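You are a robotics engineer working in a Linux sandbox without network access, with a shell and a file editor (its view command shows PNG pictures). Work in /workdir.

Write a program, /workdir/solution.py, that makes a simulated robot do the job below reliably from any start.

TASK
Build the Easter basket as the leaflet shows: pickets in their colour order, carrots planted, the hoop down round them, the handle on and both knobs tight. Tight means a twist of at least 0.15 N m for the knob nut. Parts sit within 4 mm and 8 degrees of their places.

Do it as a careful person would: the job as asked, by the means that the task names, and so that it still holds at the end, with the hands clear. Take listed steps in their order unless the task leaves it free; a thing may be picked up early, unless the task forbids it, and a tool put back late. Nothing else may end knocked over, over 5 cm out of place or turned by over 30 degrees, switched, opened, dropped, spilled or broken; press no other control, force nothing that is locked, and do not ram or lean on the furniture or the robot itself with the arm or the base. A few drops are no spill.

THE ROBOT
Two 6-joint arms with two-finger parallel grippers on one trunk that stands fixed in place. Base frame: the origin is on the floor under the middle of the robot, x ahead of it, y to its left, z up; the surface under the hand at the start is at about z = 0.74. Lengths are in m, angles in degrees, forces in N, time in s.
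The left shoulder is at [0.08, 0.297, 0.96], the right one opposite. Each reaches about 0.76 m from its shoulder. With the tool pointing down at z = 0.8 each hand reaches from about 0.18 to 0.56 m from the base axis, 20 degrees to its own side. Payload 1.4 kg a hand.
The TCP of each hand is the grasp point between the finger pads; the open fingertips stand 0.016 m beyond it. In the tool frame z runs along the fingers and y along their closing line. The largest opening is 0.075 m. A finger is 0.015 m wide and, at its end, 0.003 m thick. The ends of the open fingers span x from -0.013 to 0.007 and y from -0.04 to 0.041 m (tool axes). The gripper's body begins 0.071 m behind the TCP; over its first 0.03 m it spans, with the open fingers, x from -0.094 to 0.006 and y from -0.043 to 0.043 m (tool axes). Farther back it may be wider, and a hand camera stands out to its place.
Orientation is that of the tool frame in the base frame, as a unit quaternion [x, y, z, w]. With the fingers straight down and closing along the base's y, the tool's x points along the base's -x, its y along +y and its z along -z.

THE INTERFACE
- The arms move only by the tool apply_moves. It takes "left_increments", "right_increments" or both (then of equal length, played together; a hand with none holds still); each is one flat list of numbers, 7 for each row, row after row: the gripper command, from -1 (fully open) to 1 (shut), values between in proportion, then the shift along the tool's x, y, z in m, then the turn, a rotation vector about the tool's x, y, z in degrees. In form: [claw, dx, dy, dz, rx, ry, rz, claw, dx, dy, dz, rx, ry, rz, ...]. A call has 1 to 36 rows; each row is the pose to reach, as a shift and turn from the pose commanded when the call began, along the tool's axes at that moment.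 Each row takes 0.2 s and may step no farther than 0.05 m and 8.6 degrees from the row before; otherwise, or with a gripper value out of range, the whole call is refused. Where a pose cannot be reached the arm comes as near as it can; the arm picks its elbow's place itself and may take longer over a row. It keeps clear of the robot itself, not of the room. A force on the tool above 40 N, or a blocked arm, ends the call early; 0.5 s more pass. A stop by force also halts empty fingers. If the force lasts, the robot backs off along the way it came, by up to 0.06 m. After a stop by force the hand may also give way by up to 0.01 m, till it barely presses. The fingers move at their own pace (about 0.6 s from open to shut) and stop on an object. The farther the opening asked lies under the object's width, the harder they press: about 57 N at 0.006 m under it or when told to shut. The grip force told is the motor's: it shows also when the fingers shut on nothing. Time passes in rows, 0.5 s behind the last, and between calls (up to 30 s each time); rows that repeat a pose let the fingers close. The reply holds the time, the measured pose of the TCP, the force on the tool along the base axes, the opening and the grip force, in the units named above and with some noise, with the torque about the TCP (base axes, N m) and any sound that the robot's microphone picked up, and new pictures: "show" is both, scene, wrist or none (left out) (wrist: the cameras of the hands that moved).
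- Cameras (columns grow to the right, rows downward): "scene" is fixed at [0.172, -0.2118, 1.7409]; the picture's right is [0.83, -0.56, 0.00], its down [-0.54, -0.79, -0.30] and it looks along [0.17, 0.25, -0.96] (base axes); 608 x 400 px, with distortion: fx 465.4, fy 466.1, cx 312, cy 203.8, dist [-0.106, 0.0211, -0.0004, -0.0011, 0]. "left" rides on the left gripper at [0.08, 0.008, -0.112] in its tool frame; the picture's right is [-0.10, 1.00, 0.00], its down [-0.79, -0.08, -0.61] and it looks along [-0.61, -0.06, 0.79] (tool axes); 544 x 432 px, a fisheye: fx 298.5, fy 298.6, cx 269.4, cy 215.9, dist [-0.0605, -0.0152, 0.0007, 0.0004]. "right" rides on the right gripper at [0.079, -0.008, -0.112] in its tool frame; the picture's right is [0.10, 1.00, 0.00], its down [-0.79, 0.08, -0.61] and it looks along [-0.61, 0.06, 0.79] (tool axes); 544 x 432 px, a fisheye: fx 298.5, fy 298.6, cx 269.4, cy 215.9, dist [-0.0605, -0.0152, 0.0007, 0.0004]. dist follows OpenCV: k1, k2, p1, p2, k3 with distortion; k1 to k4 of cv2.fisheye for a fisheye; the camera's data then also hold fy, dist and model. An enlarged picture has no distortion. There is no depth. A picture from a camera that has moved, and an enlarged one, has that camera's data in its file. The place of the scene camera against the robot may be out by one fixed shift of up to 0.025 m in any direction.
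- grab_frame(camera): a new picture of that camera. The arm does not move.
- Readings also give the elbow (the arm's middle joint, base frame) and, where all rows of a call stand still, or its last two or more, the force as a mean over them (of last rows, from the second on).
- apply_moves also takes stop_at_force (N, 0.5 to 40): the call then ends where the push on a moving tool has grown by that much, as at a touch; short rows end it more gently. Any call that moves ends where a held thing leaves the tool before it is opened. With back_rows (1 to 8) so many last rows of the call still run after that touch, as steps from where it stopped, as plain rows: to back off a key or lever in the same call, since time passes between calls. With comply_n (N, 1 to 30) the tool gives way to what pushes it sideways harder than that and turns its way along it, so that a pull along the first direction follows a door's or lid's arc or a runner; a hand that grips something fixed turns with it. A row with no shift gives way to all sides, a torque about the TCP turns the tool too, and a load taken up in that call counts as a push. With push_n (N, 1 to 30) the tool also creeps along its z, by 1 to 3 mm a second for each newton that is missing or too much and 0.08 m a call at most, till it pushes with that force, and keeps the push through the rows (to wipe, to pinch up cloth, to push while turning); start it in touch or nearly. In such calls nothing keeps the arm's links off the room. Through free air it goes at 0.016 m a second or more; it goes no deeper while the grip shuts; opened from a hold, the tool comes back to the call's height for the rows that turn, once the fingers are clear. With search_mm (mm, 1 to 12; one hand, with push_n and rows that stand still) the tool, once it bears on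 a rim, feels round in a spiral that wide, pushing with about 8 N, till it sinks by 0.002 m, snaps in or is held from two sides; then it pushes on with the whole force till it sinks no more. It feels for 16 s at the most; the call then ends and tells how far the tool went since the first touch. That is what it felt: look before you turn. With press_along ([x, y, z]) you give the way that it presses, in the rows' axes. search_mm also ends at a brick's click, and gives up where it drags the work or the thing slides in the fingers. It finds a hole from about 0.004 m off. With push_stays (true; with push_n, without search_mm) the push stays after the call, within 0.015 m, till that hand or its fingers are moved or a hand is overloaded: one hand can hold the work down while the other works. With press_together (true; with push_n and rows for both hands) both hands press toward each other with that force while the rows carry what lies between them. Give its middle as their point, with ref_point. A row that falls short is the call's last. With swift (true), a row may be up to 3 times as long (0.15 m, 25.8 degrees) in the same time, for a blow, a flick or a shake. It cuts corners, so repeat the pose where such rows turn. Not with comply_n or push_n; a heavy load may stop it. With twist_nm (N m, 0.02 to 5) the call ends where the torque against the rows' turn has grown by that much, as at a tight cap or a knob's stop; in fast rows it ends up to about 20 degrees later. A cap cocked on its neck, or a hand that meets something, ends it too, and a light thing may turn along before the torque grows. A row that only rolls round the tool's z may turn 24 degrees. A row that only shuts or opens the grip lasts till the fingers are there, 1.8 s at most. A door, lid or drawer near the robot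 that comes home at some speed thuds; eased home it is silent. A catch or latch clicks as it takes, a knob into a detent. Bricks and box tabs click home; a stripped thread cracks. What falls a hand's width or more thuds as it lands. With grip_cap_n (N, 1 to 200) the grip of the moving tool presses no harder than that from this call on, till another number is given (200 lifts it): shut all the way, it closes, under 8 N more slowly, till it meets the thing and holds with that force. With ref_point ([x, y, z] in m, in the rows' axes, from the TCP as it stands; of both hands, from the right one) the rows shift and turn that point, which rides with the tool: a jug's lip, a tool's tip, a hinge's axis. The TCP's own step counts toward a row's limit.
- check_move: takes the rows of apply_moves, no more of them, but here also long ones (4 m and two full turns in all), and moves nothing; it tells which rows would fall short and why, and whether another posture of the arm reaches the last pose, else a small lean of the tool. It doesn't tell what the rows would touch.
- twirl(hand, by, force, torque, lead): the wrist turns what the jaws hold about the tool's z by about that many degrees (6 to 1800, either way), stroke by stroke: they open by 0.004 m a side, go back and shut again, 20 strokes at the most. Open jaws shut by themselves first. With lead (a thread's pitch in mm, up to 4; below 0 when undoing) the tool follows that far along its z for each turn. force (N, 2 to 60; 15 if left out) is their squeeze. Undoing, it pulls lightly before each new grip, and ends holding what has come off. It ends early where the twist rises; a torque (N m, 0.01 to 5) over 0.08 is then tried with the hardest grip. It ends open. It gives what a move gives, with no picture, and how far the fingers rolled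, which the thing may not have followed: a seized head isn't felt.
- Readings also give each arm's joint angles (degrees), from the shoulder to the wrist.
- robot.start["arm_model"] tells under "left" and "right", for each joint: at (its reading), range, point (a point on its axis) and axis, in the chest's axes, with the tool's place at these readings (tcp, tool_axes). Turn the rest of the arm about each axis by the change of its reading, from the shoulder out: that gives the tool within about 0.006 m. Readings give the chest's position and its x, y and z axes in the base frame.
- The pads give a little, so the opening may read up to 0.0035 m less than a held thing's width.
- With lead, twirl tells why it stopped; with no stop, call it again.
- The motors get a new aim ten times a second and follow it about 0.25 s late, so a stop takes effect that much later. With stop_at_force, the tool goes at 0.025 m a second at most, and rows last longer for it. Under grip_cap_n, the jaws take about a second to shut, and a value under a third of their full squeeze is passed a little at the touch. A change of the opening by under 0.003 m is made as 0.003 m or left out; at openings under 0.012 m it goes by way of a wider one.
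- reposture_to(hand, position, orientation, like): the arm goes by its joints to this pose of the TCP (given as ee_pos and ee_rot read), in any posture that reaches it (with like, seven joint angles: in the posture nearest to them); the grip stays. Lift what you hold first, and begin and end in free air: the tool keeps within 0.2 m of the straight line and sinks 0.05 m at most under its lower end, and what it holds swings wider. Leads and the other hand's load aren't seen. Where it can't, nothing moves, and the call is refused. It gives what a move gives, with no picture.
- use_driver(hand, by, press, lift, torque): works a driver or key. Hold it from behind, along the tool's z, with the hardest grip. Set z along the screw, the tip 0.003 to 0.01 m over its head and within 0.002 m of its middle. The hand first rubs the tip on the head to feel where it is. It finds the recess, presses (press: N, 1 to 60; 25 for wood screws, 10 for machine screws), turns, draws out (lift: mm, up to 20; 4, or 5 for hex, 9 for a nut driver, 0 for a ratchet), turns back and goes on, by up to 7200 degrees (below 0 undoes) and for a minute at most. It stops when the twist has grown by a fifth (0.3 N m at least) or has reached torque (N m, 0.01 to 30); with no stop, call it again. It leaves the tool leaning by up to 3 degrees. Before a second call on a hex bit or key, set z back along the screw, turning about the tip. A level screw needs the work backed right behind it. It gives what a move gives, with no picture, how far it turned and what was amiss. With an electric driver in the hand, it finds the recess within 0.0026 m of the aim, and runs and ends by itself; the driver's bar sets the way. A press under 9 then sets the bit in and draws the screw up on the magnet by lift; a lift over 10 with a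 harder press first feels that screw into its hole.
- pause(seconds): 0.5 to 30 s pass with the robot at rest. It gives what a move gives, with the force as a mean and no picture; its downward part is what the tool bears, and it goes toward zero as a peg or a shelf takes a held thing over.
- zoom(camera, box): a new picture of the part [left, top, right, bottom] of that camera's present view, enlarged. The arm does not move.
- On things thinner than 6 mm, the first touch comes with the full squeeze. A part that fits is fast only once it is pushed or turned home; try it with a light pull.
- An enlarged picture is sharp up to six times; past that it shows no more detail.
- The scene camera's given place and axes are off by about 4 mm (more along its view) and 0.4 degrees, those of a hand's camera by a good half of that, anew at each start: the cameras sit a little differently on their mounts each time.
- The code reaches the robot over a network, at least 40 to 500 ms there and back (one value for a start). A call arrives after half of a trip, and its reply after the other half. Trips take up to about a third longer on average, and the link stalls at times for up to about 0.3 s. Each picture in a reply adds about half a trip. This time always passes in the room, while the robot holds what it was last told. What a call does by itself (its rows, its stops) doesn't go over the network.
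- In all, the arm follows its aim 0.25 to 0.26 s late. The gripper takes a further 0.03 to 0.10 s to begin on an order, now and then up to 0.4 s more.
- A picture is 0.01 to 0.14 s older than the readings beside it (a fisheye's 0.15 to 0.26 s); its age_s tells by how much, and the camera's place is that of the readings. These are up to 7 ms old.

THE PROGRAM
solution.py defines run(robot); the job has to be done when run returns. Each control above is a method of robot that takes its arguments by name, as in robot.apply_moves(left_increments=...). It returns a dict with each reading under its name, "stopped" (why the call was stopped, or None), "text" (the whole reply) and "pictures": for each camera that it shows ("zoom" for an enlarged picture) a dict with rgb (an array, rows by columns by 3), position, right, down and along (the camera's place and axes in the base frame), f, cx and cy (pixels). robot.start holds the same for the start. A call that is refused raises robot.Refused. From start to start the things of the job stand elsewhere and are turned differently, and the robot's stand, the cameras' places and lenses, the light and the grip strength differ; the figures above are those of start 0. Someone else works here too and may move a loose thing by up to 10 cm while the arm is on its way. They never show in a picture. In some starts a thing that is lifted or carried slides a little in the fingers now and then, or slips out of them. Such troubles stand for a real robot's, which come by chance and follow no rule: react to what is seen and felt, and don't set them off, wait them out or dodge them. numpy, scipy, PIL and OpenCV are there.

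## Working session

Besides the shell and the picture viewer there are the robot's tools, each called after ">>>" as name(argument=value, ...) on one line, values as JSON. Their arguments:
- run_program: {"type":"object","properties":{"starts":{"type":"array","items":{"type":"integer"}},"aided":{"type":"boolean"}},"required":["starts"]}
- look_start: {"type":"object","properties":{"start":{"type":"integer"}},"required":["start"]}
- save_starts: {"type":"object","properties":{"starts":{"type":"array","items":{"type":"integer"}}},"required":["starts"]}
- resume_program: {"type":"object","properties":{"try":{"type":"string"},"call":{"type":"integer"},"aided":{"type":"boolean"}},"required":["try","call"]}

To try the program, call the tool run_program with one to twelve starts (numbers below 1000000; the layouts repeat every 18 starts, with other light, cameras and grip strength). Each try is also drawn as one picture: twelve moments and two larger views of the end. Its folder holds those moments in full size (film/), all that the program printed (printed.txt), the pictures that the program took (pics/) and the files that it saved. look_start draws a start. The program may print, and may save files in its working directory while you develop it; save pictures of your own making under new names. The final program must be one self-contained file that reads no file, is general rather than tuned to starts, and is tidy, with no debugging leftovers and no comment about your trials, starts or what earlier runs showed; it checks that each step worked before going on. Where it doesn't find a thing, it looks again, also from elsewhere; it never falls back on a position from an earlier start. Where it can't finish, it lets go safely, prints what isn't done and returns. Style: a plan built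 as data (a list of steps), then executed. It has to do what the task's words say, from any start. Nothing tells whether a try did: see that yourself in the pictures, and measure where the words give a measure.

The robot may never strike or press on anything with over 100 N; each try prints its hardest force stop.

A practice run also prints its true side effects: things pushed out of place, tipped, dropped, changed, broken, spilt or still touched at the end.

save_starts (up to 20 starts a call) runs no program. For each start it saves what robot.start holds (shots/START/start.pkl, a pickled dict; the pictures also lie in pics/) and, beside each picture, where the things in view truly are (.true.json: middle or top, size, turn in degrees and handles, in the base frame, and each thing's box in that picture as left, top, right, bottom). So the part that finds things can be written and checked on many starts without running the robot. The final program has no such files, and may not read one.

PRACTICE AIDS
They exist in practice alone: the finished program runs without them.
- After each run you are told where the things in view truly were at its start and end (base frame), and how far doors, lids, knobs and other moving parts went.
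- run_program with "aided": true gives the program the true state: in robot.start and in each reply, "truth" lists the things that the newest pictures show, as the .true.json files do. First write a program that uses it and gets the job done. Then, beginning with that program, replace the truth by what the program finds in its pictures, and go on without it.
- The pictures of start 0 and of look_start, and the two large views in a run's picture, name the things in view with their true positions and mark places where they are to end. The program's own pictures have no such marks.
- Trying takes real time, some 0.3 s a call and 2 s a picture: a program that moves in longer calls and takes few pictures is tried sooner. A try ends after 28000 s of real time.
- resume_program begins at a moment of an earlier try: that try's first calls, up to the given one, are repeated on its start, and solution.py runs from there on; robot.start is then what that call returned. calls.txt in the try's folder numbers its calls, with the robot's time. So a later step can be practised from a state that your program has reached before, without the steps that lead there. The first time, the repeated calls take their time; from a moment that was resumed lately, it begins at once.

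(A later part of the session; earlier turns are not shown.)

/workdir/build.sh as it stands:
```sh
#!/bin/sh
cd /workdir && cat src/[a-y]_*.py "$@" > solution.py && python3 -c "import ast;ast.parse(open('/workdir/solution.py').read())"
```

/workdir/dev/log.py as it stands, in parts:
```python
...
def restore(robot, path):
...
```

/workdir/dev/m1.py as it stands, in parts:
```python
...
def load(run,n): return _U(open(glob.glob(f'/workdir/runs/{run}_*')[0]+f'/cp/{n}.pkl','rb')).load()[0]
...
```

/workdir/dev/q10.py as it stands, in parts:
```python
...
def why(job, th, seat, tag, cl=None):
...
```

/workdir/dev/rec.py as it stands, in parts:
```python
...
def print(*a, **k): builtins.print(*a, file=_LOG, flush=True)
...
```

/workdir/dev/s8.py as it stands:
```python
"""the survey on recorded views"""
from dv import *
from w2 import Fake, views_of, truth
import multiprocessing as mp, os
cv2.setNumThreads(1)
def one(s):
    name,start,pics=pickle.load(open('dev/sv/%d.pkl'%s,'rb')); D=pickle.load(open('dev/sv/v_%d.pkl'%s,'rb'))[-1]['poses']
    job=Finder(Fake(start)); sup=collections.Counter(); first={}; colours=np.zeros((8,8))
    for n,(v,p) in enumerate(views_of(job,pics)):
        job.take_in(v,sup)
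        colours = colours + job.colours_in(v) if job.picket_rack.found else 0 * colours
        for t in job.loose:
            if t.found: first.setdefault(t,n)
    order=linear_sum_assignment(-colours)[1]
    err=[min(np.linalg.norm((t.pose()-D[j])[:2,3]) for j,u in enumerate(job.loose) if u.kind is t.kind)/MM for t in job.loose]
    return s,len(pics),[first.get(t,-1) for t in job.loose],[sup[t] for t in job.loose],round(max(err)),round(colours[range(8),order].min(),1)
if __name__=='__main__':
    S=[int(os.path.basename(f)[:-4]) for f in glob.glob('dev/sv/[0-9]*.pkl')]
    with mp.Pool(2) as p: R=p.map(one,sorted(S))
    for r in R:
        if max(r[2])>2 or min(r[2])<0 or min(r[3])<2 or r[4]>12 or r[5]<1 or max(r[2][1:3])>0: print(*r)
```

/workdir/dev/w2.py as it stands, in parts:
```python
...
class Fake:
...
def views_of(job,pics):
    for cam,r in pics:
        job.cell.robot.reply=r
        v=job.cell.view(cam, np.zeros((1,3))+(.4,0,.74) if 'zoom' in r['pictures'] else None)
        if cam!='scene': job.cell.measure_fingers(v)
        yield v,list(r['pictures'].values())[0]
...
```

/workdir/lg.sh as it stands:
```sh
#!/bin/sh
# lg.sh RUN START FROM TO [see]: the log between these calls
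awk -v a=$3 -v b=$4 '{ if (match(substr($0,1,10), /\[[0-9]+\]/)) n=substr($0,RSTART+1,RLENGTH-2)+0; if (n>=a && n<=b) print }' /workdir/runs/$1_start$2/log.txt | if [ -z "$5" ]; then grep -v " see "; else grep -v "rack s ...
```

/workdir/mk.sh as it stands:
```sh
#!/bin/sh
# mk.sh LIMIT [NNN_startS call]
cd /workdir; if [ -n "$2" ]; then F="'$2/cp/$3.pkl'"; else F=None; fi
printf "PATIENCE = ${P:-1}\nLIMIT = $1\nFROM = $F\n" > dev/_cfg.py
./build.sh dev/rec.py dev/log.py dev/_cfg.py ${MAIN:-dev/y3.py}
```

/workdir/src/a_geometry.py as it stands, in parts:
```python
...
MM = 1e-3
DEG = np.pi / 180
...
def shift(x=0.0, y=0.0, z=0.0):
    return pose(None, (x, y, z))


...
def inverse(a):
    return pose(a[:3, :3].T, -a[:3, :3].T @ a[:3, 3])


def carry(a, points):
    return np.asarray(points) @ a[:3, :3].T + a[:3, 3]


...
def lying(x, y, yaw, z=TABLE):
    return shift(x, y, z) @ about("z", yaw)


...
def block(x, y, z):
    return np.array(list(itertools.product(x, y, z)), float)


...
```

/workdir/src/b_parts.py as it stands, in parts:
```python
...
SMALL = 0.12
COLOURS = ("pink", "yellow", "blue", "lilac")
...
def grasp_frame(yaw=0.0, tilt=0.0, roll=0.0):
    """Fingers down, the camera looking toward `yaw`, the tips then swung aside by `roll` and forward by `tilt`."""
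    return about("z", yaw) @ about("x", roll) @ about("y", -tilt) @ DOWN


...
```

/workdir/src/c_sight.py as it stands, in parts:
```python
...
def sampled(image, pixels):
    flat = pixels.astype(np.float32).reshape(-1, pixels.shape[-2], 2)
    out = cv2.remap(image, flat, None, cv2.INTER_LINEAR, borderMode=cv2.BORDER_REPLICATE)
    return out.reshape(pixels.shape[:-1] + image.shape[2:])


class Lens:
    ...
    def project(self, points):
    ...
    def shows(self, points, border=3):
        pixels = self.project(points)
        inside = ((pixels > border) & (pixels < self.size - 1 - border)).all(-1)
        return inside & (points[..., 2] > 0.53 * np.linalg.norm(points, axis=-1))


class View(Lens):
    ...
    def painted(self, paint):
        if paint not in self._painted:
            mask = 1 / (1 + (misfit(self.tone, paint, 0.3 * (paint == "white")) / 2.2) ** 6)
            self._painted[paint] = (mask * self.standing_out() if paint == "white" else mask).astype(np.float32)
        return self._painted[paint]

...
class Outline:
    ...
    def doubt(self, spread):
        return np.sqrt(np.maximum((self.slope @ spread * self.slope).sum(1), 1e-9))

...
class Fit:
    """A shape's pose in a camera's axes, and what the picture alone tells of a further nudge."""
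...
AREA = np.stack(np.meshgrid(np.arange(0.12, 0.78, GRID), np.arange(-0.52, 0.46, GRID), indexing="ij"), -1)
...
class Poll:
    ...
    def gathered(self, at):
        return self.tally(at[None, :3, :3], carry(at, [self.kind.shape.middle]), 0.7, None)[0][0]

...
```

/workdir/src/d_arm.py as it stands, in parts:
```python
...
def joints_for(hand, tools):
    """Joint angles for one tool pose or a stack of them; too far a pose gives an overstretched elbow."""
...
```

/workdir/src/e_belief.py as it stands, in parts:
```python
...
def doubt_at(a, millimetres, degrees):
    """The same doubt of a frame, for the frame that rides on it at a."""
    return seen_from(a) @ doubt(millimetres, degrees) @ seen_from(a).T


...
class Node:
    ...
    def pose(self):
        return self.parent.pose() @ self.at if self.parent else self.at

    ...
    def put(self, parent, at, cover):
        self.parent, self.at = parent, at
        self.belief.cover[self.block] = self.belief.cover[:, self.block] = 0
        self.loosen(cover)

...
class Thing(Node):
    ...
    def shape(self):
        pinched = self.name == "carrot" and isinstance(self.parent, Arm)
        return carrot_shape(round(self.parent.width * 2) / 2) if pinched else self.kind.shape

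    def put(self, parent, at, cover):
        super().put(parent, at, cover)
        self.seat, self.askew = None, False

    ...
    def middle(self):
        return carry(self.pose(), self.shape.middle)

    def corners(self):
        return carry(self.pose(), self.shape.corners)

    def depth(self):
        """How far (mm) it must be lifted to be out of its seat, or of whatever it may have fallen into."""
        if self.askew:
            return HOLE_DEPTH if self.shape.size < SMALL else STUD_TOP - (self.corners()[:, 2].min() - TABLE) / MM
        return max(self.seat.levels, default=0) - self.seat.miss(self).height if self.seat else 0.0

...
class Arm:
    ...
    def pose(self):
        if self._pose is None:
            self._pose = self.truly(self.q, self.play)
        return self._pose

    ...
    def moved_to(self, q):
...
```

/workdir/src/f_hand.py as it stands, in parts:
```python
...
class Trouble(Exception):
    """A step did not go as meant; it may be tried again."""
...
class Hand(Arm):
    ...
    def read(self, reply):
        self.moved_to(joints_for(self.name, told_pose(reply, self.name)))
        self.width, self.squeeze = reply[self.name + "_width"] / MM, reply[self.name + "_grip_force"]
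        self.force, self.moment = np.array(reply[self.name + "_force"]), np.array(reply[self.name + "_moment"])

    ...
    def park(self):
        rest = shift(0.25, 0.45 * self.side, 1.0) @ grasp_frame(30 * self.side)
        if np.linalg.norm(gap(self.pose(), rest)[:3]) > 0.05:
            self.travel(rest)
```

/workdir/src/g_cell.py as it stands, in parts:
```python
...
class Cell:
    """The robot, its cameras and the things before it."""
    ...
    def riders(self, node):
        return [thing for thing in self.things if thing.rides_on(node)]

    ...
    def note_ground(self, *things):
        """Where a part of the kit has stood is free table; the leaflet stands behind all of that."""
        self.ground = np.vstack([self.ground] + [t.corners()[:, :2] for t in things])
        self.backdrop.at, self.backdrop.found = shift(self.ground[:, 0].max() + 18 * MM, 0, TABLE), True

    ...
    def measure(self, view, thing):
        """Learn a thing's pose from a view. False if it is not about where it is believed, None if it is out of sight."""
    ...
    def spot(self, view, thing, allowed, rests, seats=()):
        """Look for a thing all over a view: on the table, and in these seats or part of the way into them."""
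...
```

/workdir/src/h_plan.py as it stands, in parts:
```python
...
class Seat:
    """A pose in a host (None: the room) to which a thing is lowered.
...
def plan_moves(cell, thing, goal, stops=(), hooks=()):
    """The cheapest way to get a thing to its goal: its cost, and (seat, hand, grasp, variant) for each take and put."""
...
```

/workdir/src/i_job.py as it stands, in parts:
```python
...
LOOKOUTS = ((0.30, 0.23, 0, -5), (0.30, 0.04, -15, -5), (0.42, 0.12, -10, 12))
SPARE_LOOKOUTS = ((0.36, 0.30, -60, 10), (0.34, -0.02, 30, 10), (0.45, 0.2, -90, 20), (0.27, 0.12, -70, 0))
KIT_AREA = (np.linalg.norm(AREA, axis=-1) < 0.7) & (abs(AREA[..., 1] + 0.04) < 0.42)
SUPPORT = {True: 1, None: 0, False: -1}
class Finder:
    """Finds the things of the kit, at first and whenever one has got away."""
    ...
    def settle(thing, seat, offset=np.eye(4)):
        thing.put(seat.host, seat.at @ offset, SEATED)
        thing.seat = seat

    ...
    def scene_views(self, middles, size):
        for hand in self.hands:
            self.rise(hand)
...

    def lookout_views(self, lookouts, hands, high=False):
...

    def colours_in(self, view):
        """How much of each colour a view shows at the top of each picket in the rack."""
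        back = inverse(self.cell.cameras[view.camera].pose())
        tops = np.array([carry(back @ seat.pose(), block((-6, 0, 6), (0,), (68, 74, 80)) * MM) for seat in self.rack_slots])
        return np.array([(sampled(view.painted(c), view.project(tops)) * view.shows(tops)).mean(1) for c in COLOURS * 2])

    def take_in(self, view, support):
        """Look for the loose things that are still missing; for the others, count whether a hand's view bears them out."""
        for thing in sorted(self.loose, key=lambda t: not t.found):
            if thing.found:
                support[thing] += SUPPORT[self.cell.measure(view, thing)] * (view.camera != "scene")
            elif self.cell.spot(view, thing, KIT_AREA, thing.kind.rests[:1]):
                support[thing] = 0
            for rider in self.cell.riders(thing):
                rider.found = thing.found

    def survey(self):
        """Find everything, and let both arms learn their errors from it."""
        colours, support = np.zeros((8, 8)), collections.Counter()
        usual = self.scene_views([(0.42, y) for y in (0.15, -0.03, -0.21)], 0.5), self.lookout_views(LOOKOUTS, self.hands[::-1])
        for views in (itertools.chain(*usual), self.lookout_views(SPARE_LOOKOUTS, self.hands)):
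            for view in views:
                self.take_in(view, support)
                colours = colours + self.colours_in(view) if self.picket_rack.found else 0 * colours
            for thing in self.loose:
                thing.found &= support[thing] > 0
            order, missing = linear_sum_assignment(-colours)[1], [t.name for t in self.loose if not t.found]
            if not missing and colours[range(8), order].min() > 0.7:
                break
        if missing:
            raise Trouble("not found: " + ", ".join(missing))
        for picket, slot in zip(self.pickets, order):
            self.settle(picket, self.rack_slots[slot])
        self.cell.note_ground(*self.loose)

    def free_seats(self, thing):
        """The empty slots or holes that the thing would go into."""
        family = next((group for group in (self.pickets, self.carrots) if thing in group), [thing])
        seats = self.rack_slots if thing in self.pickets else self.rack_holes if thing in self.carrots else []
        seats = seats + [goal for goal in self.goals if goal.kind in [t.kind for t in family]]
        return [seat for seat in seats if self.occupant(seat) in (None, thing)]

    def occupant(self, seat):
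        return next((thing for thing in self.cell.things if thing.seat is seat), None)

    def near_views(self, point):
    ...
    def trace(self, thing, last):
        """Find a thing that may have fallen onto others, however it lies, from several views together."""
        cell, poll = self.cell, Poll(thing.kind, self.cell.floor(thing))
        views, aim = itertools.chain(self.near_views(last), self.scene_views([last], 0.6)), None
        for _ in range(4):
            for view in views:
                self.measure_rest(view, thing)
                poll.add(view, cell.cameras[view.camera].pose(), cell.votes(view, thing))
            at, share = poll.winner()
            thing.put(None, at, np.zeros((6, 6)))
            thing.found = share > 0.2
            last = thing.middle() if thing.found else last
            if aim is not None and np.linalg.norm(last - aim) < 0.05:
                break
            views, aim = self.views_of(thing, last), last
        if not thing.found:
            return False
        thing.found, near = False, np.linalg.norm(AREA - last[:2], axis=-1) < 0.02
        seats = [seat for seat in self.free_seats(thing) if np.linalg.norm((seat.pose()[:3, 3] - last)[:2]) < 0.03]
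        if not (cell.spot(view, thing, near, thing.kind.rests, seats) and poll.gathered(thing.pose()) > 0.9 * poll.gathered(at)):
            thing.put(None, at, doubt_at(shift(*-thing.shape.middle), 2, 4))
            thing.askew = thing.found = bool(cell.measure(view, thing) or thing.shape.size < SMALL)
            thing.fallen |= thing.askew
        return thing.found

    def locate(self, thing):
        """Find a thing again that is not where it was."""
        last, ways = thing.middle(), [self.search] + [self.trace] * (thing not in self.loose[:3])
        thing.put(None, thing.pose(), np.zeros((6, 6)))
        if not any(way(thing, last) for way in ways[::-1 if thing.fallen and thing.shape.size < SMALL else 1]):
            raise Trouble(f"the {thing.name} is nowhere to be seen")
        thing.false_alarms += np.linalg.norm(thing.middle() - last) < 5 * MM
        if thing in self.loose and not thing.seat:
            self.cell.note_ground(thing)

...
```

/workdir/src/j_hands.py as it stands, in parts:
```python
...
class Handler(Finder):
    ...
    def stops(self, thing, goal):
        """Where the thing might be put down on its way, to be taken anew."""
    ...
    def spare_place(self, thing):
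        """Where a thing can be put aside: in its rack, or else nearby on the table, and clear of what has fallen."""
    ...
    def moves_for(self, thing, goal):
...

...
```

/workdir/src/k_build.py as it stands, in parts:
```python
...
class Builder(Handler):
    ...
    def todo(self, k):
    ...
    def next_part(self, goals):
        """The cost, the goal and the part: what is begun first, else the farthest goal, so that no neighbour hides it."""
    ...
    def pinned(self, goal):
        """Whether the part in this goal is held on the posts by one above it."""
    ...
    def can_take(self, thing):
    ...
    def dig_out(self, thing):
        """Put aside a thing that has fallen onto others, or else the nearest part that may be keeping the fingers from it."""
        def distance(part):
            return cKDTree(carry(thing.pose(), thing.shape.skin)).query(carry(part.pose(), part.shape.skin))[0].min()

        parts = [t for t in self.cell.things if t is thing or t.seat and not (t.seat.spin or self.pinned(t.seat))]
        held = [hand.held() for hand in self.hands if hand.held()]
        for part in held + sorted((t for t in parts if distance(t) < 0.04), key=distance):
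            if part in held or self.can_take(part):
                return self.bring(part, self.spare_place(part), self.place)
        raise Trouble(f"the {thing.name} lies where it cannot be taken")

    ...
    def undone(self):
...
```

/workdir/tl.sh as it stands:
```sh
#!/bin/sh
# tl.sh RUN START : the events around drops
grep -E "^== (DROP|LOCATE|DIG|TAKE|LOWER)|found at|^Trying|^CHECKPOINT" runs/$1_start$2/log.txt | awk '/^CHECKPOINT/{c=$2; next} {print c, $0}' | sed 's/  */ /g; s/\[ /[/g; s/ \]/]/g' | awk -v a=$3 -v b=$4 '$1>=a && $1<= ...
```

```bash
cd /workdir; cat > dev/s9.py <<'E'
from dv import *
from w2 import Fake, views_of, truth
s=int(sys.argv[1]); name,start,pics=pickle.load(open('dev/sv/%d.pkl'%s,'rb'))
job=Finder(Fake(start)); sup=collections.Counter()
_f=Cell.fit
def fit(self,view,node,*a):
    f=_f(self,view,node,*a)
    if node.name in sys.argv[2:]: print(n,node.name,node.found,'%.2f/%.2f'%(f.share,f.fair),f.count,'%.2f'%f.seen,node.pose()[:2,3].round(2))
    return f
Cell.fit=fit
for n,(v,p) in enumerate(views_of(job,pics)): job.take_in(v,sup)
E
python3 dev/s9.py 1034 hoop "picket rack"; grep "picket rack" runs/065_start1034/log.txt | head -12 | cut -c1-70
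```

```text
0 picket rack False 0.90/0.90 146 0.76 [0.49 0.22]
0 picket rack False 0.47/0.51 151 0.79 [0.42 0.22]
0 picket rack False 0.34/0.40 156 0.81 [0.4 0.2]
0 picket rack False 0.58/0.61 145 0.76 [0.38 0.16]
0 hoop False 0.93/0.93 211 0.37 [ 0.44 -0.24]
0 hoop False 0.23/0.39 416 0.73 [0.35 0.19]
0 hoop False 0.14/0.39 352 0.62 [0.38 0.2 ]
0 hoop False 0.09/0.22 274 0.48 [0.4  0.19]
1 picket rack True 0.92/0.92 144 0.75 [0.48 0.21]
1 hoop False 0.89/0.93 413 0.73 [ 0.44 -0.24]
1 hoop False 0.95/0.95 415 0.73 [ 0.46 -0.24]
1 hoop False 0.22/0.62 396 0.70 [0.35 0.19]
1 hoop False 0.11/0.35 332 0.62 [0.37 0.2 ]
2 picket rack True 0.94/0.94 99 0.52 [0.48 0.22]
2 hoop False 0.91/0.93 412 0.73 [ 0.44 -0.24]
2 hoop False 0.92/0.93 419 0.74 [ 0.46 -0.24]
2 hoop False 0.92/0.94 412 0.73 [ 0.42 -0.24]
2 hoop False 0.26/0.27 566 1.00 [ 0.44 -0.4 ]
3 picket rack True 0.57/0.58 91 0.47 [0.49 0.23]
3 picket rack True 0.50/0.61 95 0.49 [0.49 0.23]
3 hoop False 0.89/0.90 522 0.93 [ 0.44 -0.22]
3 hoop False 0.90/0.90 523 0.93 [ 0.46 -0.22]
3 hoop False 0.37/0.39 361 0.64 [ 0.46 -0.38]
3 hoop False 0.89/0.90 522 0.93 [ 0.42 -0.22]
4 picket rack True 0.83/0.93 19 0.10 [0.49 0.23]
4 hoop True 0.92/0.93 521 0.92 [ 0.45 -0.23]
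5 picket rack True 0.59/0.59 119 0.62 [0.49 0.23]
5 picket rack True 0.51/0.61 135 0.70 [0.49 0.23]
5 hoop True 0.96/0.97 561 0.99 [ 0.44 -0.23]
6 picket rack True 0.65/0.65 136 0.71 [0.5  0.22]
6 picket rack True 0.64/0.65 135 0.70 [0.5  0.22]
6 hoop True 0.80/0.82 560 0.99 [ 0.45 -0.23]
6 hoop True 0.79/0.81 560 0.99 [ 0.45 -0.23]
7 picket rack True 0.80/0.81 58 0.30 [0.5  0.22]
7 picket rack True 0.80/0.82 64 0.33 [0.5  0.22]
7 hoop True 0.81/0.82 214 0.38 [ 0.45 -0.23]
7 hoop True 0.80/0.80 212 0.37 [ 0.45 -0.23]
8 picket rack True 0.96/0.96 123 0.64 [0.5  0.22]
8 hoop True 0.88/0.88 562 0.99 [ 0.45 -0.23]
   [3] see s picket rack share 0.90/0.90 n 145 moved [ 2.2  2.2 -1.8  
   [3] see s picket rack share 0.46/0.50 n 151 moved [ 1.2  1.   5.2  
   [3] see s picket rack share 0.35/0.40 n 150 moved [ 18.8  -2.4   7.
   [3] see s picket rack share 0.32/0.35 n 151 moved [ 1.  -0.7  0.5  
   [4] see s picket rack share 0.92/0.92 n 144 moved [-0.  -0.1  0.2  
   [5] see s picket rack share 0.94/0.94 n 99 moved [-0.1  0.1 -0.   0
   [7] see r picket rack share 0.57/0.58 n 92 moved [-1.5 -0.4 -0.8 -0
   [7] see r picket rack share 0.52/0.63 n 100 moved [  5.7   8.1  -0.
   [9] see r picket rack share 0.80/0.93 n 18 moved [-0.8 -0.3  0.2 -0
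   [11] see r picket rack share 0.63/0.63 n 119 moved [-0.1  0.1 -0.6 
   [11] see r picket rack share 0.52/0.60 n 136 moved [ 2.1  7.3  1.8 
   [14] see l picket rack share 0.65/0.65 n 135 moved [-2.8  3.8  4.8 
```

```bash
cd /workdir; python3 - <<'E'
import sys; sys.path.insert(0,'dev'); from ed import sub
s=open('src/i_job.py').read()
a=s.index('    def colours_in(self, view):'); b=s.index('    def free_seats(self, thing):')
s=s[:a]+'''    def take_in(self, view, support):
        """Look for the loose things that are still missing; for the others, count whether a hand's view bears them out."""
        for thing in sorted(self.loose, key=lambda t: not t.found):
            if thing.found:
                support[thing] += SUPPORT[self.cell.measure(view, thing)] * (view.camera != "scene")
            elif self.cell.spot(view, thing, KIT_AREA, thing.kind.rests[:1]):
                support[thing] = 0
            for rider in self.cell.riders(thing):
                rider.found = thing.found

    def sort_pickets(self, view, colours):
        """Add what a view shows of each colour over each slot of the rack. Returns the least of it for any picket's slot."""
        back = inverse(self.cell.cameras[view.camera].pose())
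        tops = np.array([carry(back @ seat.pose(), block((-6, 0, 6), (0,), (68, 74, 80)) * MM) for seat in self.rack_slots])
        colours += [(sampled(view.painted(c), view.project(tops)) * view.shows(tops)).mean(1) for c in COLOURS * 2]
        colours *= self.picket_rack.found
        rows, slots = linear_sum_assignment(-colours)
        for picket, slot in zip(self.pickets, slots):
            self.settle(picket, self.rack_slots[slot])
        return colours[rows, slots].min()

    def survey(self):
        """Find everything, and let both arms learn their errors from it."""
        colours, support, sorting = np.zeros((8, 8)), collections.Counter(), 0.0
        usual = self.scene_views([(0.42, y) for y in (0.15, -0.03, -0.21)], 0.5), self.lookout_views(LOOKOUTS, self.hands[::-1])
        for views in (itertools.chain(*usual), self.lookout_views(SPARE_LOOKOUTS, self.hands)):
            for view in views:
                self.take_in(view, support)
                sorting = self.sort_pickets(view, colours)
            for thing in self.loose:
                thing.found &= support[thing] >= 0
            missing = [thing.name for thing in self.loose if not thing.found]
            if not missing and sorting > 0.7:
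                break
        if missing:
            raise Trouble("not found: " + ", ".join(missing))
        self.cell.note_ground(*self.loose)

'''+s[b:]
open('src/i_job.py','w').write(s)
s=open('dev/s8.py').read()
s=s.replace("colours = colours + job.colours_in(v) if job.picket_rack.found else 0 * colours","srt=job.sort_pickets(v,colours)").replace("round(colours[range(8),order].min(),1)","round(srt,1)")
s=s.replace("sup=collections.Counter(); first","sup=collections.Counter(); park(job); first")
s=s.replace("def one(s):","""def park(job):
    for h in job.hands: h.moved_to(joints_for(h.name, shift(0.25, 0.45 * h.side, 1.0) @ grasp_frame(30 * h.side)))
def one(s):""")
open('dev/s8.py','w').write(s)
E
time OMP_NUM_THREADS=1 OPENBLAS_NUM_THREADS=1 python3 dev/s8.py
```

```text
0 9 [0, 0, 0, 3, 0, 0, 2] [6, 6, 5, 5, 6, 6, 4] 1 5.9
1 9 [3, 3, 3, 0, 3, 0, 1] [5, 5, 4, 6, 4, 3, 3] 2 4.0
4 9 [0, 0, 0, 3, 0, 0, 0] [5, 5, 5, 5, 6, 1, 6] 2 4.7
5 9 [0, 0, 4, 0, 3, 0, 0] [6, 6, 2, 6, 3, 5, 6] 1 7.0
13 9 [0, 0, 0, 3, 1, 0, 0] [6, 6, 4, 5, 4, 6, 6] 3 5.0
54 9 [0, 0, 0, 3, 0, 0, 1] [6, 6, 5, 5, 6, 6, 4] 3 5.9
57 9 [3, 3, 1, 3, 0, 0, 3] [5, 5, 5, 5, 4, 4, 4] 5 3.3
112 9 [0, 0, 4, 1, 0, 0, 1] [6, 5, 3, 6, 6, 6, 1] 2 5.9
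121 9 [0, 0, 0, 1, 3, 0, 0] [6, 6, 4, 6, 3, 6, 6] 4 5.0
1012 9 [0, 0, 0, 0, 0, 0, 0] [5, 5, 5, 6, 6, 1, 6] 3 4.9
1027 9 [0, 0, 3, 0, 0, 0, 1] [6, 6, 4, 6, 5, 4, 3] 2 6.9
1028 9 [0, 0, 3, 0, 0, 0, 1] [6, 6, 3, 6, 4, 4, 2] 2 6.1
1030 9 [0, 0, 0, 3, 0, 0, 0] [6, 5, 5, 5, 6, 2, 6] 3 4.9
1035 9 [0, 2, 0, 0, 0, 0, 0] [5, 5, 6, 6, 6, 6, 5] 2 3.5
1040 9 [0, 1, 0, 0, 0, 0, 1] [6, 6, 5, 6, 5, 5, 3] 2 5.9
real	1m20.404s
user	2m34.357s
sys	0m0.944s
```

```bash
cd /workdir; python3 - <<'E'
s=open('dev/s9.py').read()
s=s.replace("_f=Cell.fit","from s8 import park; park(job)\n_s=Fit.surprise\ndef sp(f,*a):\n    r=_s(f,*a)\n    if n<3 and r>10: print('   surprise %.0f'%r)\n    return r\nFit.surprise=sp\n_u=Cell.unladen\ndef ul(c,v,t,p):\n    r=_u(c,v,t,p)\n    if r and n<3 and t.name in sys.argv: print('   unladen %.2f'%r)\n    return r\nCell.unladen=ul\n_f=Cell.fit").replace("if node.name in sys.argv[2:]:","if node.name in sys.argv[2:] and n<3 and f.share>.6:")
open('dev/s9.py','w').write(s)
E
python3 dev/s9.py 1030 hoop; python3 dev/s9.py 1035 "picket rack"
```

```text
0 hoop False 0.95/0.96 521 0.98 [ 0.44 -0.17]
   surprise 64
0 hoop False 0.95/0.96 521 0.98 [ 0.46 -0.17]
   surprise 64
0 hoop False 0.95/0.96 521 0.98 [ 0.42 -0.16]
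   surprise 62
1 hoop False 0.95/0.96 533 1.00 [ 0.44 -0.17]
   surprise 54
1 hoop False 0.95/0.95 567 1.00 [ 0.46 -0.18]
   surprise 52
1 hoop False 0.95/0.95 533 1.00 [ 0.42 -0.16]
   surprise 54
2 hoop False 0.95/0.95 565 0.99 [ 0.44 -0.17]
   surprise 47
2 hoop False 0.94/0.95 567 1.00 [ 0.46 -0.18]
   surprise 51
2 hoop False 0.95/0.95 565 0.99 [ 0.42 -0.16]
   surprise 45
0 picket rack False 0.84/0.84 157 0.82 [0.57 0.21]
   unladen 0.00
   surprise 31
0 picket rack False 0.88/0.88 159 0.83 [0.55 0.21]
   unladen 0.00
   surprise 31
0 picket rack False 0.91/0.91 155 0.81 [0.57 0.19]
   unladen 0.00
   surprise 30
   unladen 0.55
1 picket rack False 0.92/0.92 157 0.82 [0.56 0.21]
   unladen 0.00
   surprise 31
1 picket rack False 0.89/0.89 159 0.83 [0.54 0.21]
   unladen 0.00
   surprise 31
   unladen 0.86
   unladen 0.84
   unladen 0.57
2 picket rack False 0.98/0.98 91 0.47 [0.56 0.21]
   unladen 0.30
   unladen 0.58
   unladen 0.31
```

```bash
cd /workdir; python3 - <<'E'
import sys; sys.path.insert(0,'dev'); from ed import sub
sub('g','doubt(100, 30)) < 30):','doubt(100, 30)) < (100 if view.camera == "scene" else 30)):')
E
time OMP_NUM_THREADS=1 OPENBLAS_NUM_THREADS=1 python3 dev/s8.py; ./tl.sh 065 1028 0 70; ./tl.sh 065 1041 0 70; cat dev/q10.py dev/y9.py dev/y8.py
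```

```text
1 9 [3, 3, 3, 0, 3, 0, 1] [5, 5, 4, 6, 4, 3, 3] 2 4.0
4 9 [0, 0, 0, 0, 0, 0, 0] [5, 5, 5, 6, 6, 6, 1] 3 4.7
5 9 [0, 0, 0, 0, 3, 0, 0] [6, 6, 4, 6, 3, 5, 6] 3 7.0
57 9 [3, 3, 1, 3, 0, 0, 3] [5, 5, 5, 5, 4, 4, 4] 5 3.3
112 9 [0, 0, 0, 0, 0, 0, 1] [6, 5, 5, 6, 6, 6, 1] 3 5.9
121 9 [0, 0, 0, 0, 3, 0, 0] [6, 6, 4, 6, 3, 6, 6] 4 5.0
1012 9 [0, 0, 0, 0, 0, 0, 0] [5, 5, 5, 6, 6, 1, 6] 3 4.9
18 == TAKE left lilac picket tilt 25 [0.558 0.178 0.746]
18 == DROP lilac picket [0.48 -0.029 0.918]
18 Trying again: injected drop.
18 == LOCATE lilac picket [0.456 -0.063 0.921]
18 found at [0.504 -0.087 0.744] lean 89 askew low -2.6
42 == DIG lilac picket
42 Trying again: the lilac picket lies where it cannot be taken.
42 == DIG lilac picket
42 Trying again: the lilac picket lies where it cannot be taken.
42 == DIG lilac picket
42 Trying again: the lilac picket lies where it cannot be taken.
42 == DIG lilac picket
42 Trying again: the lilac picket lies where it cannot be taken.
42 == DIG lilac picket
42 Trying again: the lilac picket lies where it cannot be taken.
18 == TAKE left base tilt 0 [0.439 -0.058 0.741]
18 == LOWER left base None [0.396 -0.04 0.74]
18 == TAKE left lilac picket tilt 20 [0.543 0.194 0.746]
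18 == DROP lilac picket [0.464 -0.008 0.976]
18 Trying again: injected drop.
18 == LOCATE lilac picket [0.451 -0.037 0.974]
18 found at [0.543 -0.179 0.741] lean 90 askew low -2.0
60 == DIG lilac picket
60 Trying again: the lilac picket lies where it cannot be taken.
60 == DIG lilac picket
60 Trying again: the lilac picket lies where it cannot be taken.
60 == DIG lilac picket
60 Trying again: the lilac picket lies where it cannot be taken.
60 == DIG lilac picket
60 Trying again: the lilac picket lies where it cannot be taken.
60 == DIG lilac picket
60 Trying again: the lilac picket lies where it cannot be taken.
exec(open('/workdir/dev/q2.py').read().split('def why')[0])
def why(job, th, seat, tag, cl=None):
    G=th.kind.grasps; V=th.kind.variants
    for h in job.hands:
        c=reach_costs(h,[seat],G,V)[0]; cl=job.cell.hindrances(th); out=[]
        for g in range(len(G)):
            vs=[v for v in range(len(V)) if np.isfinite(c[g,v])]
            if vs:
                cs=[c[g,v]+crowding(job.cell,h,th,seat,G[g],V[v],cl) for v in vs]
                out.append('%d%s:%.1f'%(g,'*'*G[g].rough,min(cs)))
        P('  ',tag,h.name,' '.join(out))
job=restore(R,'/workdir/runs/%s.pkl'%sys.argv[1])
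for t in job.cell.things:
    if t.fallen or t.askew:
        P(t.name,t.middle(),'lean',lean_of(t.pose()),'seat',t.seat and (job.goals.index(t.seat) if t.seat in job.goals else 'rack', np.round(t.seat.miss(t),1)),'askew',t.askew)
        why(job,t,Seat(None,t.pose(),[t.depth()]),'from')
k=min(job.undone()); c,g,t=job.next_part(job.todo(k)); P(c,job.goals.index(g),t.name,t.middle()); why(job,t,g,'to')
# practice only: let held parts go in mid-carry
_lower = Handler.lower
DROPS = {}
def _dropping(job, h, t, seat, variant):
    global LIMIT
    n = len(job.fitted)
    if seat in job.goals and n in DROPS:
        path = h.route(at_mm(z=seat.hover) @ seat.pose() @ variant @ inverse(t.at)); k = max(1, int(len(path) * DROPS.pop(n)))
        h.follow(path[:k]); print('== DROP', t.name, t.middle().round(3))
        if not DROPS: LIMIT = n + 1
        with contextlib.suppress(Stopped): h.follow((path[k:k + 1] or path[-1:]) * 4, h.grasp.open + 8)
        raise Stopped('injected drop')
    return _lower(job, h, t, seat, variant)
Handler.lower = _dropping
def run(robot):
    if FROM: job = restore(robot, '/workdir/runs/' + FROM)
    else: job = Builder(Rec(robot), PLAN)
    rng = np.random.default_rng(start_no())
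    for group in GROUPS: DROPS[int(rng.choice(group))] = rng.choice([rng.uniform(0.05, 0.3), rng.uniform(0.3, 1), rng.uniform(0.8, 1)])
    print(DROPS)
    drive(job, lambda: (job.work(), job.stand_back()))
GROUPS = ((0, 1), (2, 3), (4, 5, 6))
def run(robot):
    job = restore(robot, '/workdir/runs/' + FROM)
    for t in job.pickets:
        if not t.parent: t.found, t.fallen = False, True
    drive(job, lambda: (job.work(), job.stand_back()))
real	1m23.094s
user	2m36.274s
sys	0m0.937s
```

```bash
cd /workdir; sed -n 108,186p src/b_parts.py; grep -n "def lying" -A4 src/a_geometry.py; grep -n "def yaw_of" -A3 src/a_geometry.py;  grep -n "def spun" -A4 src/a_geometry.py
```

```text
class Grasp:
    """A way to hold a thing: the fingertips reach `past` mm beyond `point`, where it is `width` mm thick.

    In a rough grasp the thing sits less surely.
    """

    def __init__(self, point, frame, past, width, cost=0.0, squash=0.0, spare=14.0, approach=35.0, rough=False):
        self.at = at_mm(*point) @ frame @ at_mm(z=past - 16)
        self.width, self.cost, self.rough = width - squash, cost, rough
        self.wobble = (4, 3, 2) if rough else (1.7 if squash else 0.3, 1.5, 0.4)
        self.open, self.shut, self.approach = width + spare, self.width - 3 if squash else 0, approach
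        self.slack = width + 1.5 if squash else 0
        self.holding = self.width - 3.5, width + 3 + 4 * rough


class Kind:
    """A sort of thing: its shape, the turns that leave it the same, how it comes to lie and how it is held."""

    def __init__(self, name, shape, turns, rests=(), grasps=()):
        self.name, self.shape, self.grasps = name, shape, list(grasps)
        self.paints = list(dict.fromkeys(solid.paint for solid in shape.solids))
        self.paint = self.paints[0]
        self.variants = np.array([about("z", a) for a in np.arange(turns) * 360 / turns])
        self.round = turns > 2
        self.rests = [self.grounded(rest) for rest in (np.eye(4), *rests)]
        for grasp in self.grasps:
            x, y, z = carry(inverse(grasp.at), shape.skin).T / MM
            grasp.approach = max(grasp.approach, 30 - z[(abs(x + 3) < 12) & (abs(y) < 20)].min())

    def grounded(self, rest):
        """Turned like that, with its middle over the origin and its lowest point at height 0."""
        x, y, _ = carry(rest, self.shape.middle)
        return shift(-x, -y, -carry(rest, self.shape.corners)[:, 2].min()) @ rest


CARROT_TOP_GRASPS = [Grasp((0, 0, z), grasp_frame(0, t), 4, 22.5, abs(t - 10) / 40 + (z - 72) / 6, squash=1, spare=8, approach=50)
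                     for z in (72, 77) for t in range(-30, 60, 10)]


def handle_grasps():
    """From above, a little from the side, and by the flat faces."""
    by_edges = [Grasp((0, 0, 30), grasp_frame(0, t, roll), 8, 18, t / 20 + abs(roll) / 8, rough=roll != 0)
                for roll in (-20, 0, 20) for t in range(0, 50, 10 if roll else 5)]
    return by_edges + [Grasp((0, 0, 30), grasp_frame(0, t, roll), 13, 8, 3 + abs(t) / 30, rough=True)
                       for roll in (-90, 90) for t in range(-15, 50, 15)]


def handle_hooks(end, side):
    """The shut fingers, reaching over the foot at that end of the handle to behind that side of it."""
    return [Grasp((end * POST_X, side * (14.5 + roll / 6), 4), about("x", side * roll) @ grasp_frame(yaw, t), 0, 0,
                  roll / 30 + t / 30, spare=0) for roll in (30, 40, 50) for yaw in (0, 180) for t in (0, 10, 20, 30)]


def kinds():
    tilts = range(0, 50, 5)
    by_faces = [Grasp((0, 0, 77), grasp_frame(0, t), 10, 5, abs(t - 8) / 25) for t in range(-15, 50, 5)]
    by_faces += [Grasp((x, 0, 72), grasp_frame(0, t), 8, 5, 3, rough=True) for x in (-7, 7) for t in range(-15, 50, 15)]
    by_edges = [Grasp((0, 0, 60), grasp_frame(90, t), 8, 25, abs(t - 10) / 30, rough=True) for t in tilts]
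    by_edges += [Grasp((0, 0, z), grasp_frame(90, t), past, 25, 2 + abs(z - 60) / 40, spare=spare, rough=True)
                 for z, spare in ((60, 14), (40, 10), (15, 10), (70, 8))
                 for t, past in ((-125, -2), (-90, 1.5), (-55, -2), (-45, -3.5), (65, 0.5), (90, 1.5), (115, 0.5))]
    made = [Kind(colour + " picket", picket_shape(colour), 2, [about("x", 90)], by_faces + by_edges) for colour in COLOURS]
    made += [
        Kind("carrot", carrot_shape(), 24, [about("x", 83)],
             [Grasp((0, 0, 68), grasp_frame(0, t), 6, 22.5, abs(t - 10) / 40, squash=9, spare=9.5) for t in range(-50, 75, 10)]),
        Kind("hoop", hoop_shape(), 2, [],
             [Grasp((0, 49.25, 7), grasp_frame(yaw, t), 4 - t / 12, 4.5, t / 20) for yaw in (0, 180) for t in tilts]),
        Kind("handle", handle_shape(), 2, [about("x", 90)], handle_grasps()),
        Kind("knob nut", nut_shape(), 24, [about("x", 90), about("x", 180)],
             [Grasp((0, 0, 10), grasp_frame(0, t), 6.5 - t / 15, 27, abs(t - 5) / 20) for t in range(-45, 60, 5)]),
        Kind("base", base_shape(), 2, [],
             [Grasp((x, 0, 118), grasp_frame(side + askew, t), 10, 10.4, t / 30 + abs(askew) / 60, rough=abs(askew) > 30)
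              for x in (-POST_X, POST_X) for side in (90, 270) for askew in range(-90, 90, 15) for t in range(0, 60, 10)]),
        Kind("picket rack", rack_shape(170, 100), 2),
        Kind("carrot rack", rack_shape(160, 48), 2),
        Kind("trunk", trunk_shape(), 1),
        Kind("backdrop", backdrop_shape(), 1)]
    return {kind.name: kind for kind in made}
71:def lying(x, y, yaw, z=TABLE):
72-    return shift(x, y, z) @ about("z", yaw)
73-
74-
75-def spun(a, point, degrees):
80:def yaw_of(a):
81-    return np.arctan2(a[1, 0], a[0, 0]) / DEG
82-
83-
75:def spun(a, point, degrees):
76-    """The pose a, turned clockwise about the upright through a point."""
77-    return shift(*point) @ about("z", -degrees) @ shift(*-point) @ a
78-
79-
```

```bash
cd /workdir; python3 - <<'E'
import sys; sys.path.insert(0,'dev'); from ed import sub
sub('b','''        return shift(-x, -y, -carry(rest, self.shape.corners)[:, 2].min()) @ rest
''','''        return shift(-x, -y, -carry(rest, self.shape.corners)[:, 2].min()) @ rest

    def laid_down(self, at):
        """The way of lying on the table that comes nearest to a pose."""
        x, y, _ = carry(at, self.shape.middle)
        ways = [rest @ variant for rest in self.rests for variant in self.variants]
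        turns = [at[:2, :3] @ way[:2, :3].T for way in ways]
        ways = [lying(x, y, np.arctan2(t[1, 0] - t[0, 1], np.trace(t)) / DEG) @ way for t, way in zip(turns, ways)]
        return max(ways, key=lambda way: (way * at)[:3, :3].sum())
''')
sub('i','''        thing.found, near = False, np.linalg.norm(AREA - last[:2], axis=-1) < 0.02
        seats = [seat for seat in self.free_seats(thing) if np.linalg.norm((seat.pose()[:3, 3] - last)[:2]) < 0.03]
        if not (cell.spot(view, thing, near, thing.kind.rests, seats) and poll.gathered(thing.pose()) > 0.9 * poll.gathered(at)):
            thing.put(None, at, doubt_at(shift(*-thing.shape.middle), 2, 4))
''','''        thing.found, flat = False, thing.kind.laid_down(at)
        seats = [seat for seat in self.free_seats(thing) if np.linalg.norm((seat.pose()[:3, 3] - last)[:2]) < 0.03]
        if abs(carry(flat, thing.shape.corners) - thing.corners()).max() < 6 * MM:
            thing.put(None, flat, doubt_at(pose(flat[:3, :3]), (3, 3, 0.2), (0.05, 0.05, 4)))
            thing.found = bool(cell.measure(view, thing) or thing.shape.size < SMALL)
        elif not (cell.spot(view, thing, 0 * KIT_AREA, (), seats) and poll.gathered(thing.pose()) > 0.9 * poll.gathered(at)):
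            thing.put(None, at, doubt_at(shift(*-thing.shape.middle), 2, 4))
''')
sub('i','''        if thing in self.loose and not thing.seat:
''','''        if not thing.seat and not thing.askew:
''')
sub('k','''        parts = [t for t in self.cell.things if t is thing or t.seat and not (t.seat.spin or self.pinned(t.seat))]
''','''        fast = [t for t in self.cell.things if t.seat and (t.seat.spin or self.pinned(t.seat))] + [self.base] * thing.askew
        parts = [t for t in self.cell.things if t.kind.grasps and t not in fast]
''')
E
./tl.sh 065 1027 100 300 | head -30; ./lg.sh 065 1027 150 186 | cut -c1-125
```

```text
107 == TAKE left blue picket tilt 15 [0.389 0.193 0.746]
107 == LOWER left blue picket base [0.371 -0.091 0.747]
129 == TAKE left yellow picket tilt 10 [0.384 0.14 0.746]
129 == DROP yellow picket [0.363 -0.052 0.846]
129 Trying again: injected drop.
129 == LOCATE yellow picket [0.365 -0.056 0.836]
129 found at [0.396 -0.024 0.763] lean 87 askew low 16.5
154 == DIG yellow picket
154 == TAKE left yellow picket tilt 65 rough [0.36 -0.051 0.76]
154 Trying again: out of reach.
159 == DIG yellow picket
159 == TAKE left blue picket tilt 15 [0.371 -0.092 0.747]
159 == LOWER left blue picket picket rack [0.383 0.14 0.746]
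185 == DIG yellow picket
185 Trying again: no room for the yellow picket.
185 == DIG yellow picket
185 Trying again: no room for the yellow picket.
185 == DIG yellow picket
185 Trying again: no room for the yellow picket.
185 == DIG yellow picket
185 Trying again: no room for the yellow picket.
[150] t301 r travel [0.336 -0.085 0.97] err [1. 2.4 2.1 -0.5 -0.7 0.3] F [-3.5 -1.5 -0.7] w 74.8 0.0
[152] t306 r travel [0.336 0.035 0.97] err [1.1 -2. 1.2 0. -0.2 0.1] F [-2.6 -3. -1.7] w 74.8 0.0
[154] t311 r travel [0.25 -0.45 1.] err [-3.2 0.2 0.9 0.9 0.4 -0.3] F [2.2 -0.9 0.8] w 74.8 0.0
 found at [0.396 -0.024 0.763] lean 87 askew low 16.5
CHECKPOINT 154 fitted 2 real 282
== DIG yellow picket
== TAKE left yellow picket tilt 65 rough [0.36 -0.051 0.76]
[155] t323 l travel [0.428 0.006 0.81] err [0.2 1.3 -1.1 -0.1 0.1 -0.] F [-0.6 0.4 0.7] w 33.2 0.1
[158] t326 l grip 33 F [-2.8 1.6 0.9] w 33.2 0.1
[159] t328 l glide z103.1 err [-1.2 1.7 -3.9 -0.4 0.3 0.] F [-8.1 3. 0.4] w 33.2 0.0
Trying again: out of reach.
CHECKPOINT 159 fitted 2 real 289
== DIG yellow picket
== TAKE left blue picket tilt 15 [0.371 -0.092 0.747]
[160] t336 l travel [0.369 -0.08 0.866] err [1. 1.4 -2.5 -0. -0.2 -0.5] F [1.9 -0.1 0.8] w 19.2 0.1
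[162] t339 l glide z106.8 err [2.2 -1. 2.6 -0. -0.6 0.2] F [0.4 0.3 0.5] w 19.2 0.1
[164] t341 l glide z89.4 err [-0.6 -0.4 1.2 -0.1 -0.3 0.3] F [2.3 -3.5 1.] w 19.2 0.1
[166] t342 l glide z89.1 err [-1.8 0.1 0.3 0.1 0. 0.1] F [-2.5 2. -0.3] w 19.2 0.1
[167] t344 l grip 0 F [-1.8 2.5 0.4] w 4.2 49.8
[168] t346 l glide z116.0 err [0.1 -0.1 0.8 -0. 0. -0.] F [0.4 -0.1 -1.5] w 4.2 50.2
== LOWER left blue picket picket rack [0.383 0.14 0.746]
[170] t354 l travel [0.384 0.141 0.858] err [0.4 0.3 -0.1 -0.1 -0.2 0.1] F [0.7 -0.2 0.9] w 4.2 49.8
[172] t359 r travel [0.225 -0.008 0.949] err [0.6 -0.8 0. 0.2 0.3 0.2] F [1.6 2. 0.4] w 74.8 0.0
[173] t361 l glide z115.2 err [-0.7 1.2 -1.4 0.3 -0.1 -0.2] F [-3.3 1.5 1.3] w 4.2 50.2
[176] t363 l glide z95.1 err [-1.4 0.1 7.9 0.6 -0. -0.4] F [2.3 -1.2 9.8] w 4.2 50.3
 BLOCKED 1 [-0.1 2.4 0.3] aim [-0.1 0.1 0.]
[177] t365 l glide z116.1 err [0.9 -0.7 2.5 -0.3 -0.1 -0.1] F [2.9 -0.8 -1.4] w 4.2 49.9
[180] t368 l glide z95.0 err [-0.6 0.3 0.4 -0.1 -0.1 -0.2] F [-0.2 0.3 2.5] w 4.2 50.3
[181] t370 l glide z87.3 err [-0.4 -0.2 1.8 0. 0. 0.] F [0.2 0.4 3.] w 4.2 50.4
 miss [-0.1 0.4 -1.2 0. -0.]
[183] t372 l grip 19 F [-1.5 0.4 -0.6] w 19.2 0.0
[184] t374 l glide z125.6 err [1.1 -0.4 1.5 -0.2 0. 0.1] F [1.7 -2.1 -1.5] w 19.2 0.1
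CHECKPOINT 185 fitted 1 real 325
== DIG yellow picket
Trying again: no room for the yellow picket.
CHECKPOINT 185 fitted 1 real 330
== DIG yellow picket
Trying again: no room for the yellow picket.
CHECKPOINT 185 fitted 1 real 334
== DIG yellow picket
Trying again: no room for the yellow picket.
CHECKPOINT 185 fitted 1 real 338
== DIG yellow picket
Trying again: no room for the yellow picket.
[186] t398 l travel [0.25 0.45 1.] err [2. -1.3 0.8 0.3 0.1 0.2] F [0.5 0. -0.9] w 19.2 0.1
```

```bash
cd /workdir; ./mk.sh 99; cat > dev/q12.py <<'E'
exec(open('/workdir/dev/q10.py').read().split('job=restore')[0])
job=restore(R,'/workdir/runs/%s.pkl'%sys.argv[1])
t=[t for t in job.cell.things if t.fallen][0]; P(t.name,t.middle(),t.askew, job.can_take(t))
why(job,t,Seat(None,t.pose(),[t.depth()]),'from')
S=job.stops(t,None); P(len(S))
for s in S[-3:]: why(job,t,s,str(s.pose()[:2,3]))
P([(i,g.at[:3,3].round(3).tolist(),g.cost) for i,g in enumerate(t.kind.grasps) if str(i) in sys.argv[2:]])
E
python3 dev/q12.py 065_start1027/cp/185 | cut -c1-250
```

```text
yellow picket [ 0.397 -0.023  0.763] True True
   from left 33*:inf 34*:inf 38*:inf 39*:inf 40*:inf 41*:4.7 44*:inf 45*:inf 46*:inf 47*:inf 48*:4.1 49*:inf 51*:inf 52*:inf 53*:inf 54*:inf 55*:inf 59*:inf 60*:inf
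   from right 38*:inf 39*:inf 45*:inf 46*:inf 52*:inf 53*:inf 59*:inf 60*:inf
70
   [ 0.5   -0.025] left 35*:inf 36*:inf 37*:inf 38*:inf 42*:inf 43*:inf 44*:inf 49*:inf 50*:inf 51*:inf 56*:inf 57*:inf 58*:inf 59*:inf
   [ 0.5   -0.025] right 39*:2.3 40*:inf 46*:2.6 47*:inf 53*:3.2 60*:2.8
   [ 0.52  -0.085] left 35*:inf 36*:inf 37*:inf 42*:inf 43*:inf 50*:inf 56*:inf 57*:inf 58*:inf
   [ 0.52  -0.085] right 33*:inf 39*:2.1 40*:inf 41*:4.8 46*:2.6 47*:6.7 48*:4.3 53*:3.2 54*:inf 60*:2.4
   [0.52  0.066] left 33*:inf 39*:inf 40*:inf 41*:inf 46*:6.0 47*:inf 48*:inf 53*:3.3 54*:inf 60*:inf
   [0.52  0.066] right 35*:2.1 36*:2.0 37*:5.7 42*:2.6 43*:2.5 49*:3.4 50*:3.2 56*:2.3 57*:2.3 58*:5.2
[]
```

```bash
cd /workdir; python3 - <<'E'
import sys; sys.path.insert(0,'dev'); from ed import sub
sub('j','def stops(self, thing, goal):','def stops(self, thing, goal, margin=18 * MM, count=60):')
sub('j','rng.permutation(poses[left > 18 * MM])[:60]]','rng.permutation(poses[left > margin])[:count]]')
sub('j','''        for seat in sorted(self.stops(thing, None), key=drawback):
            if plan_moves(self.cell, thing, seat)[1]:
                return seat
''','''        for margin, count in ((18 * MM, 60), (6 * MM, 300)):
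            for seat in sorted(self.stops(thing, None, margin, count), key=drawback):
                if plan_moves(self.cell, thing, seat)[1]:
                    return seat
''')
E
./mk.sh 99; cat > dev/q13.py <<'E'
exec(open('/workdir/dev/q10.py').read().split('job=restore')[0])
job=restore(R,'/workdir/runs/%s.pkl'%sys.argv[1])
t=[t for t in job.cell.things if t.fallen][0]; t0=time.time()
flat=t.kind.laid_down(t.pose()); d=abs(carry(flat, t.shape.corners) - t.corners()).max(); P(t.name,t.middle(),'flat off %.1f'%(d/MM))
if d<6*MM:
    t.put(None,flat,np.zeros((6,6))); job.cell.note_ground(t); P('can take',job.can_take(t)); why(job,t,Seat(None,t.pose(),[t.depth()]),'from')
    c,g,u=job.next_part(job.todo(min(job.undone()))); P(c,u is t, [(s.host and s.host.name, h.name) for s,h,_,_ in job.moves_for(t,g)[1]], job.moves_for(t,g)[0])
else: P(job.spare_place(t).pose()[:3,3])
P('%.0f s'%(time.time()-t0))
E
for c in 065_start1027/cp/185 065_start1028/cp/42 065_start1041/cp/60; do python3 dev/q13.py $c 2>&1 | tail -6| cut -c1-250; done
```

```text
yellow picket [ 0.397 -0.023  0.763] flat off 22.1
[0.419 0.057 0.742]
7 s
lilac picket [ 0.504 -0.087  0.744] flat off 5.9
can take True
   from left 40*:inf 47*:inf
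   from right 34*:inf 35*:inf 36*:inf 37*:inf 41*:6.6 42*:inf 43*:inf 44*:inf 49*:3.7 50*:4.5 55*:inf 56*:inf 57*:inf 58*:inf
4.12216744291104 False [(None, 'right'), (None, 'right'), (None, 'left'), ('base', 'left')] 21.474033029069187
2 s
lilac picket [ 0.543 -0.179  0.741] flat off 2.0
can take True
   from left 
   from right 33*:inf 39*:2.0 40*:inf 45*:4.1 46*:2.7 47*:inf 48*:inf 52*:6.4 53*:inf 54*:inf 60*:2.3
2.8770128795302927 False [(None, 'right'), (None, 'right'), (None, 'right'), ('base', 'right')] 19.579303382113093
1 s
```

```bash
cd /workdir; sed -i 's/thing.corners()).max() < 6 \* MM:/thing.corners()).max() < 8 * MM:/' src/i_job.py; mkdir -p bak/ctx14a; cp src/*.py bak/ctx14a/; P=8 ./mk.sh 99; tail -22 dev/log.py | grep -n "def drive" -A14
```

```text
17:def drive(job, go):
18-    try: go()
19-    except Enough: pass
20-    except Exception: builtins.print(traceback.format_exc()[-700:])
21-    r = job.cell.robot
22-    builtins.print('fitted', len(job.fitted), 'calls', r.n, 'real %.0f busy %.0f' % (time.time() - r.t0, r.busy))
```

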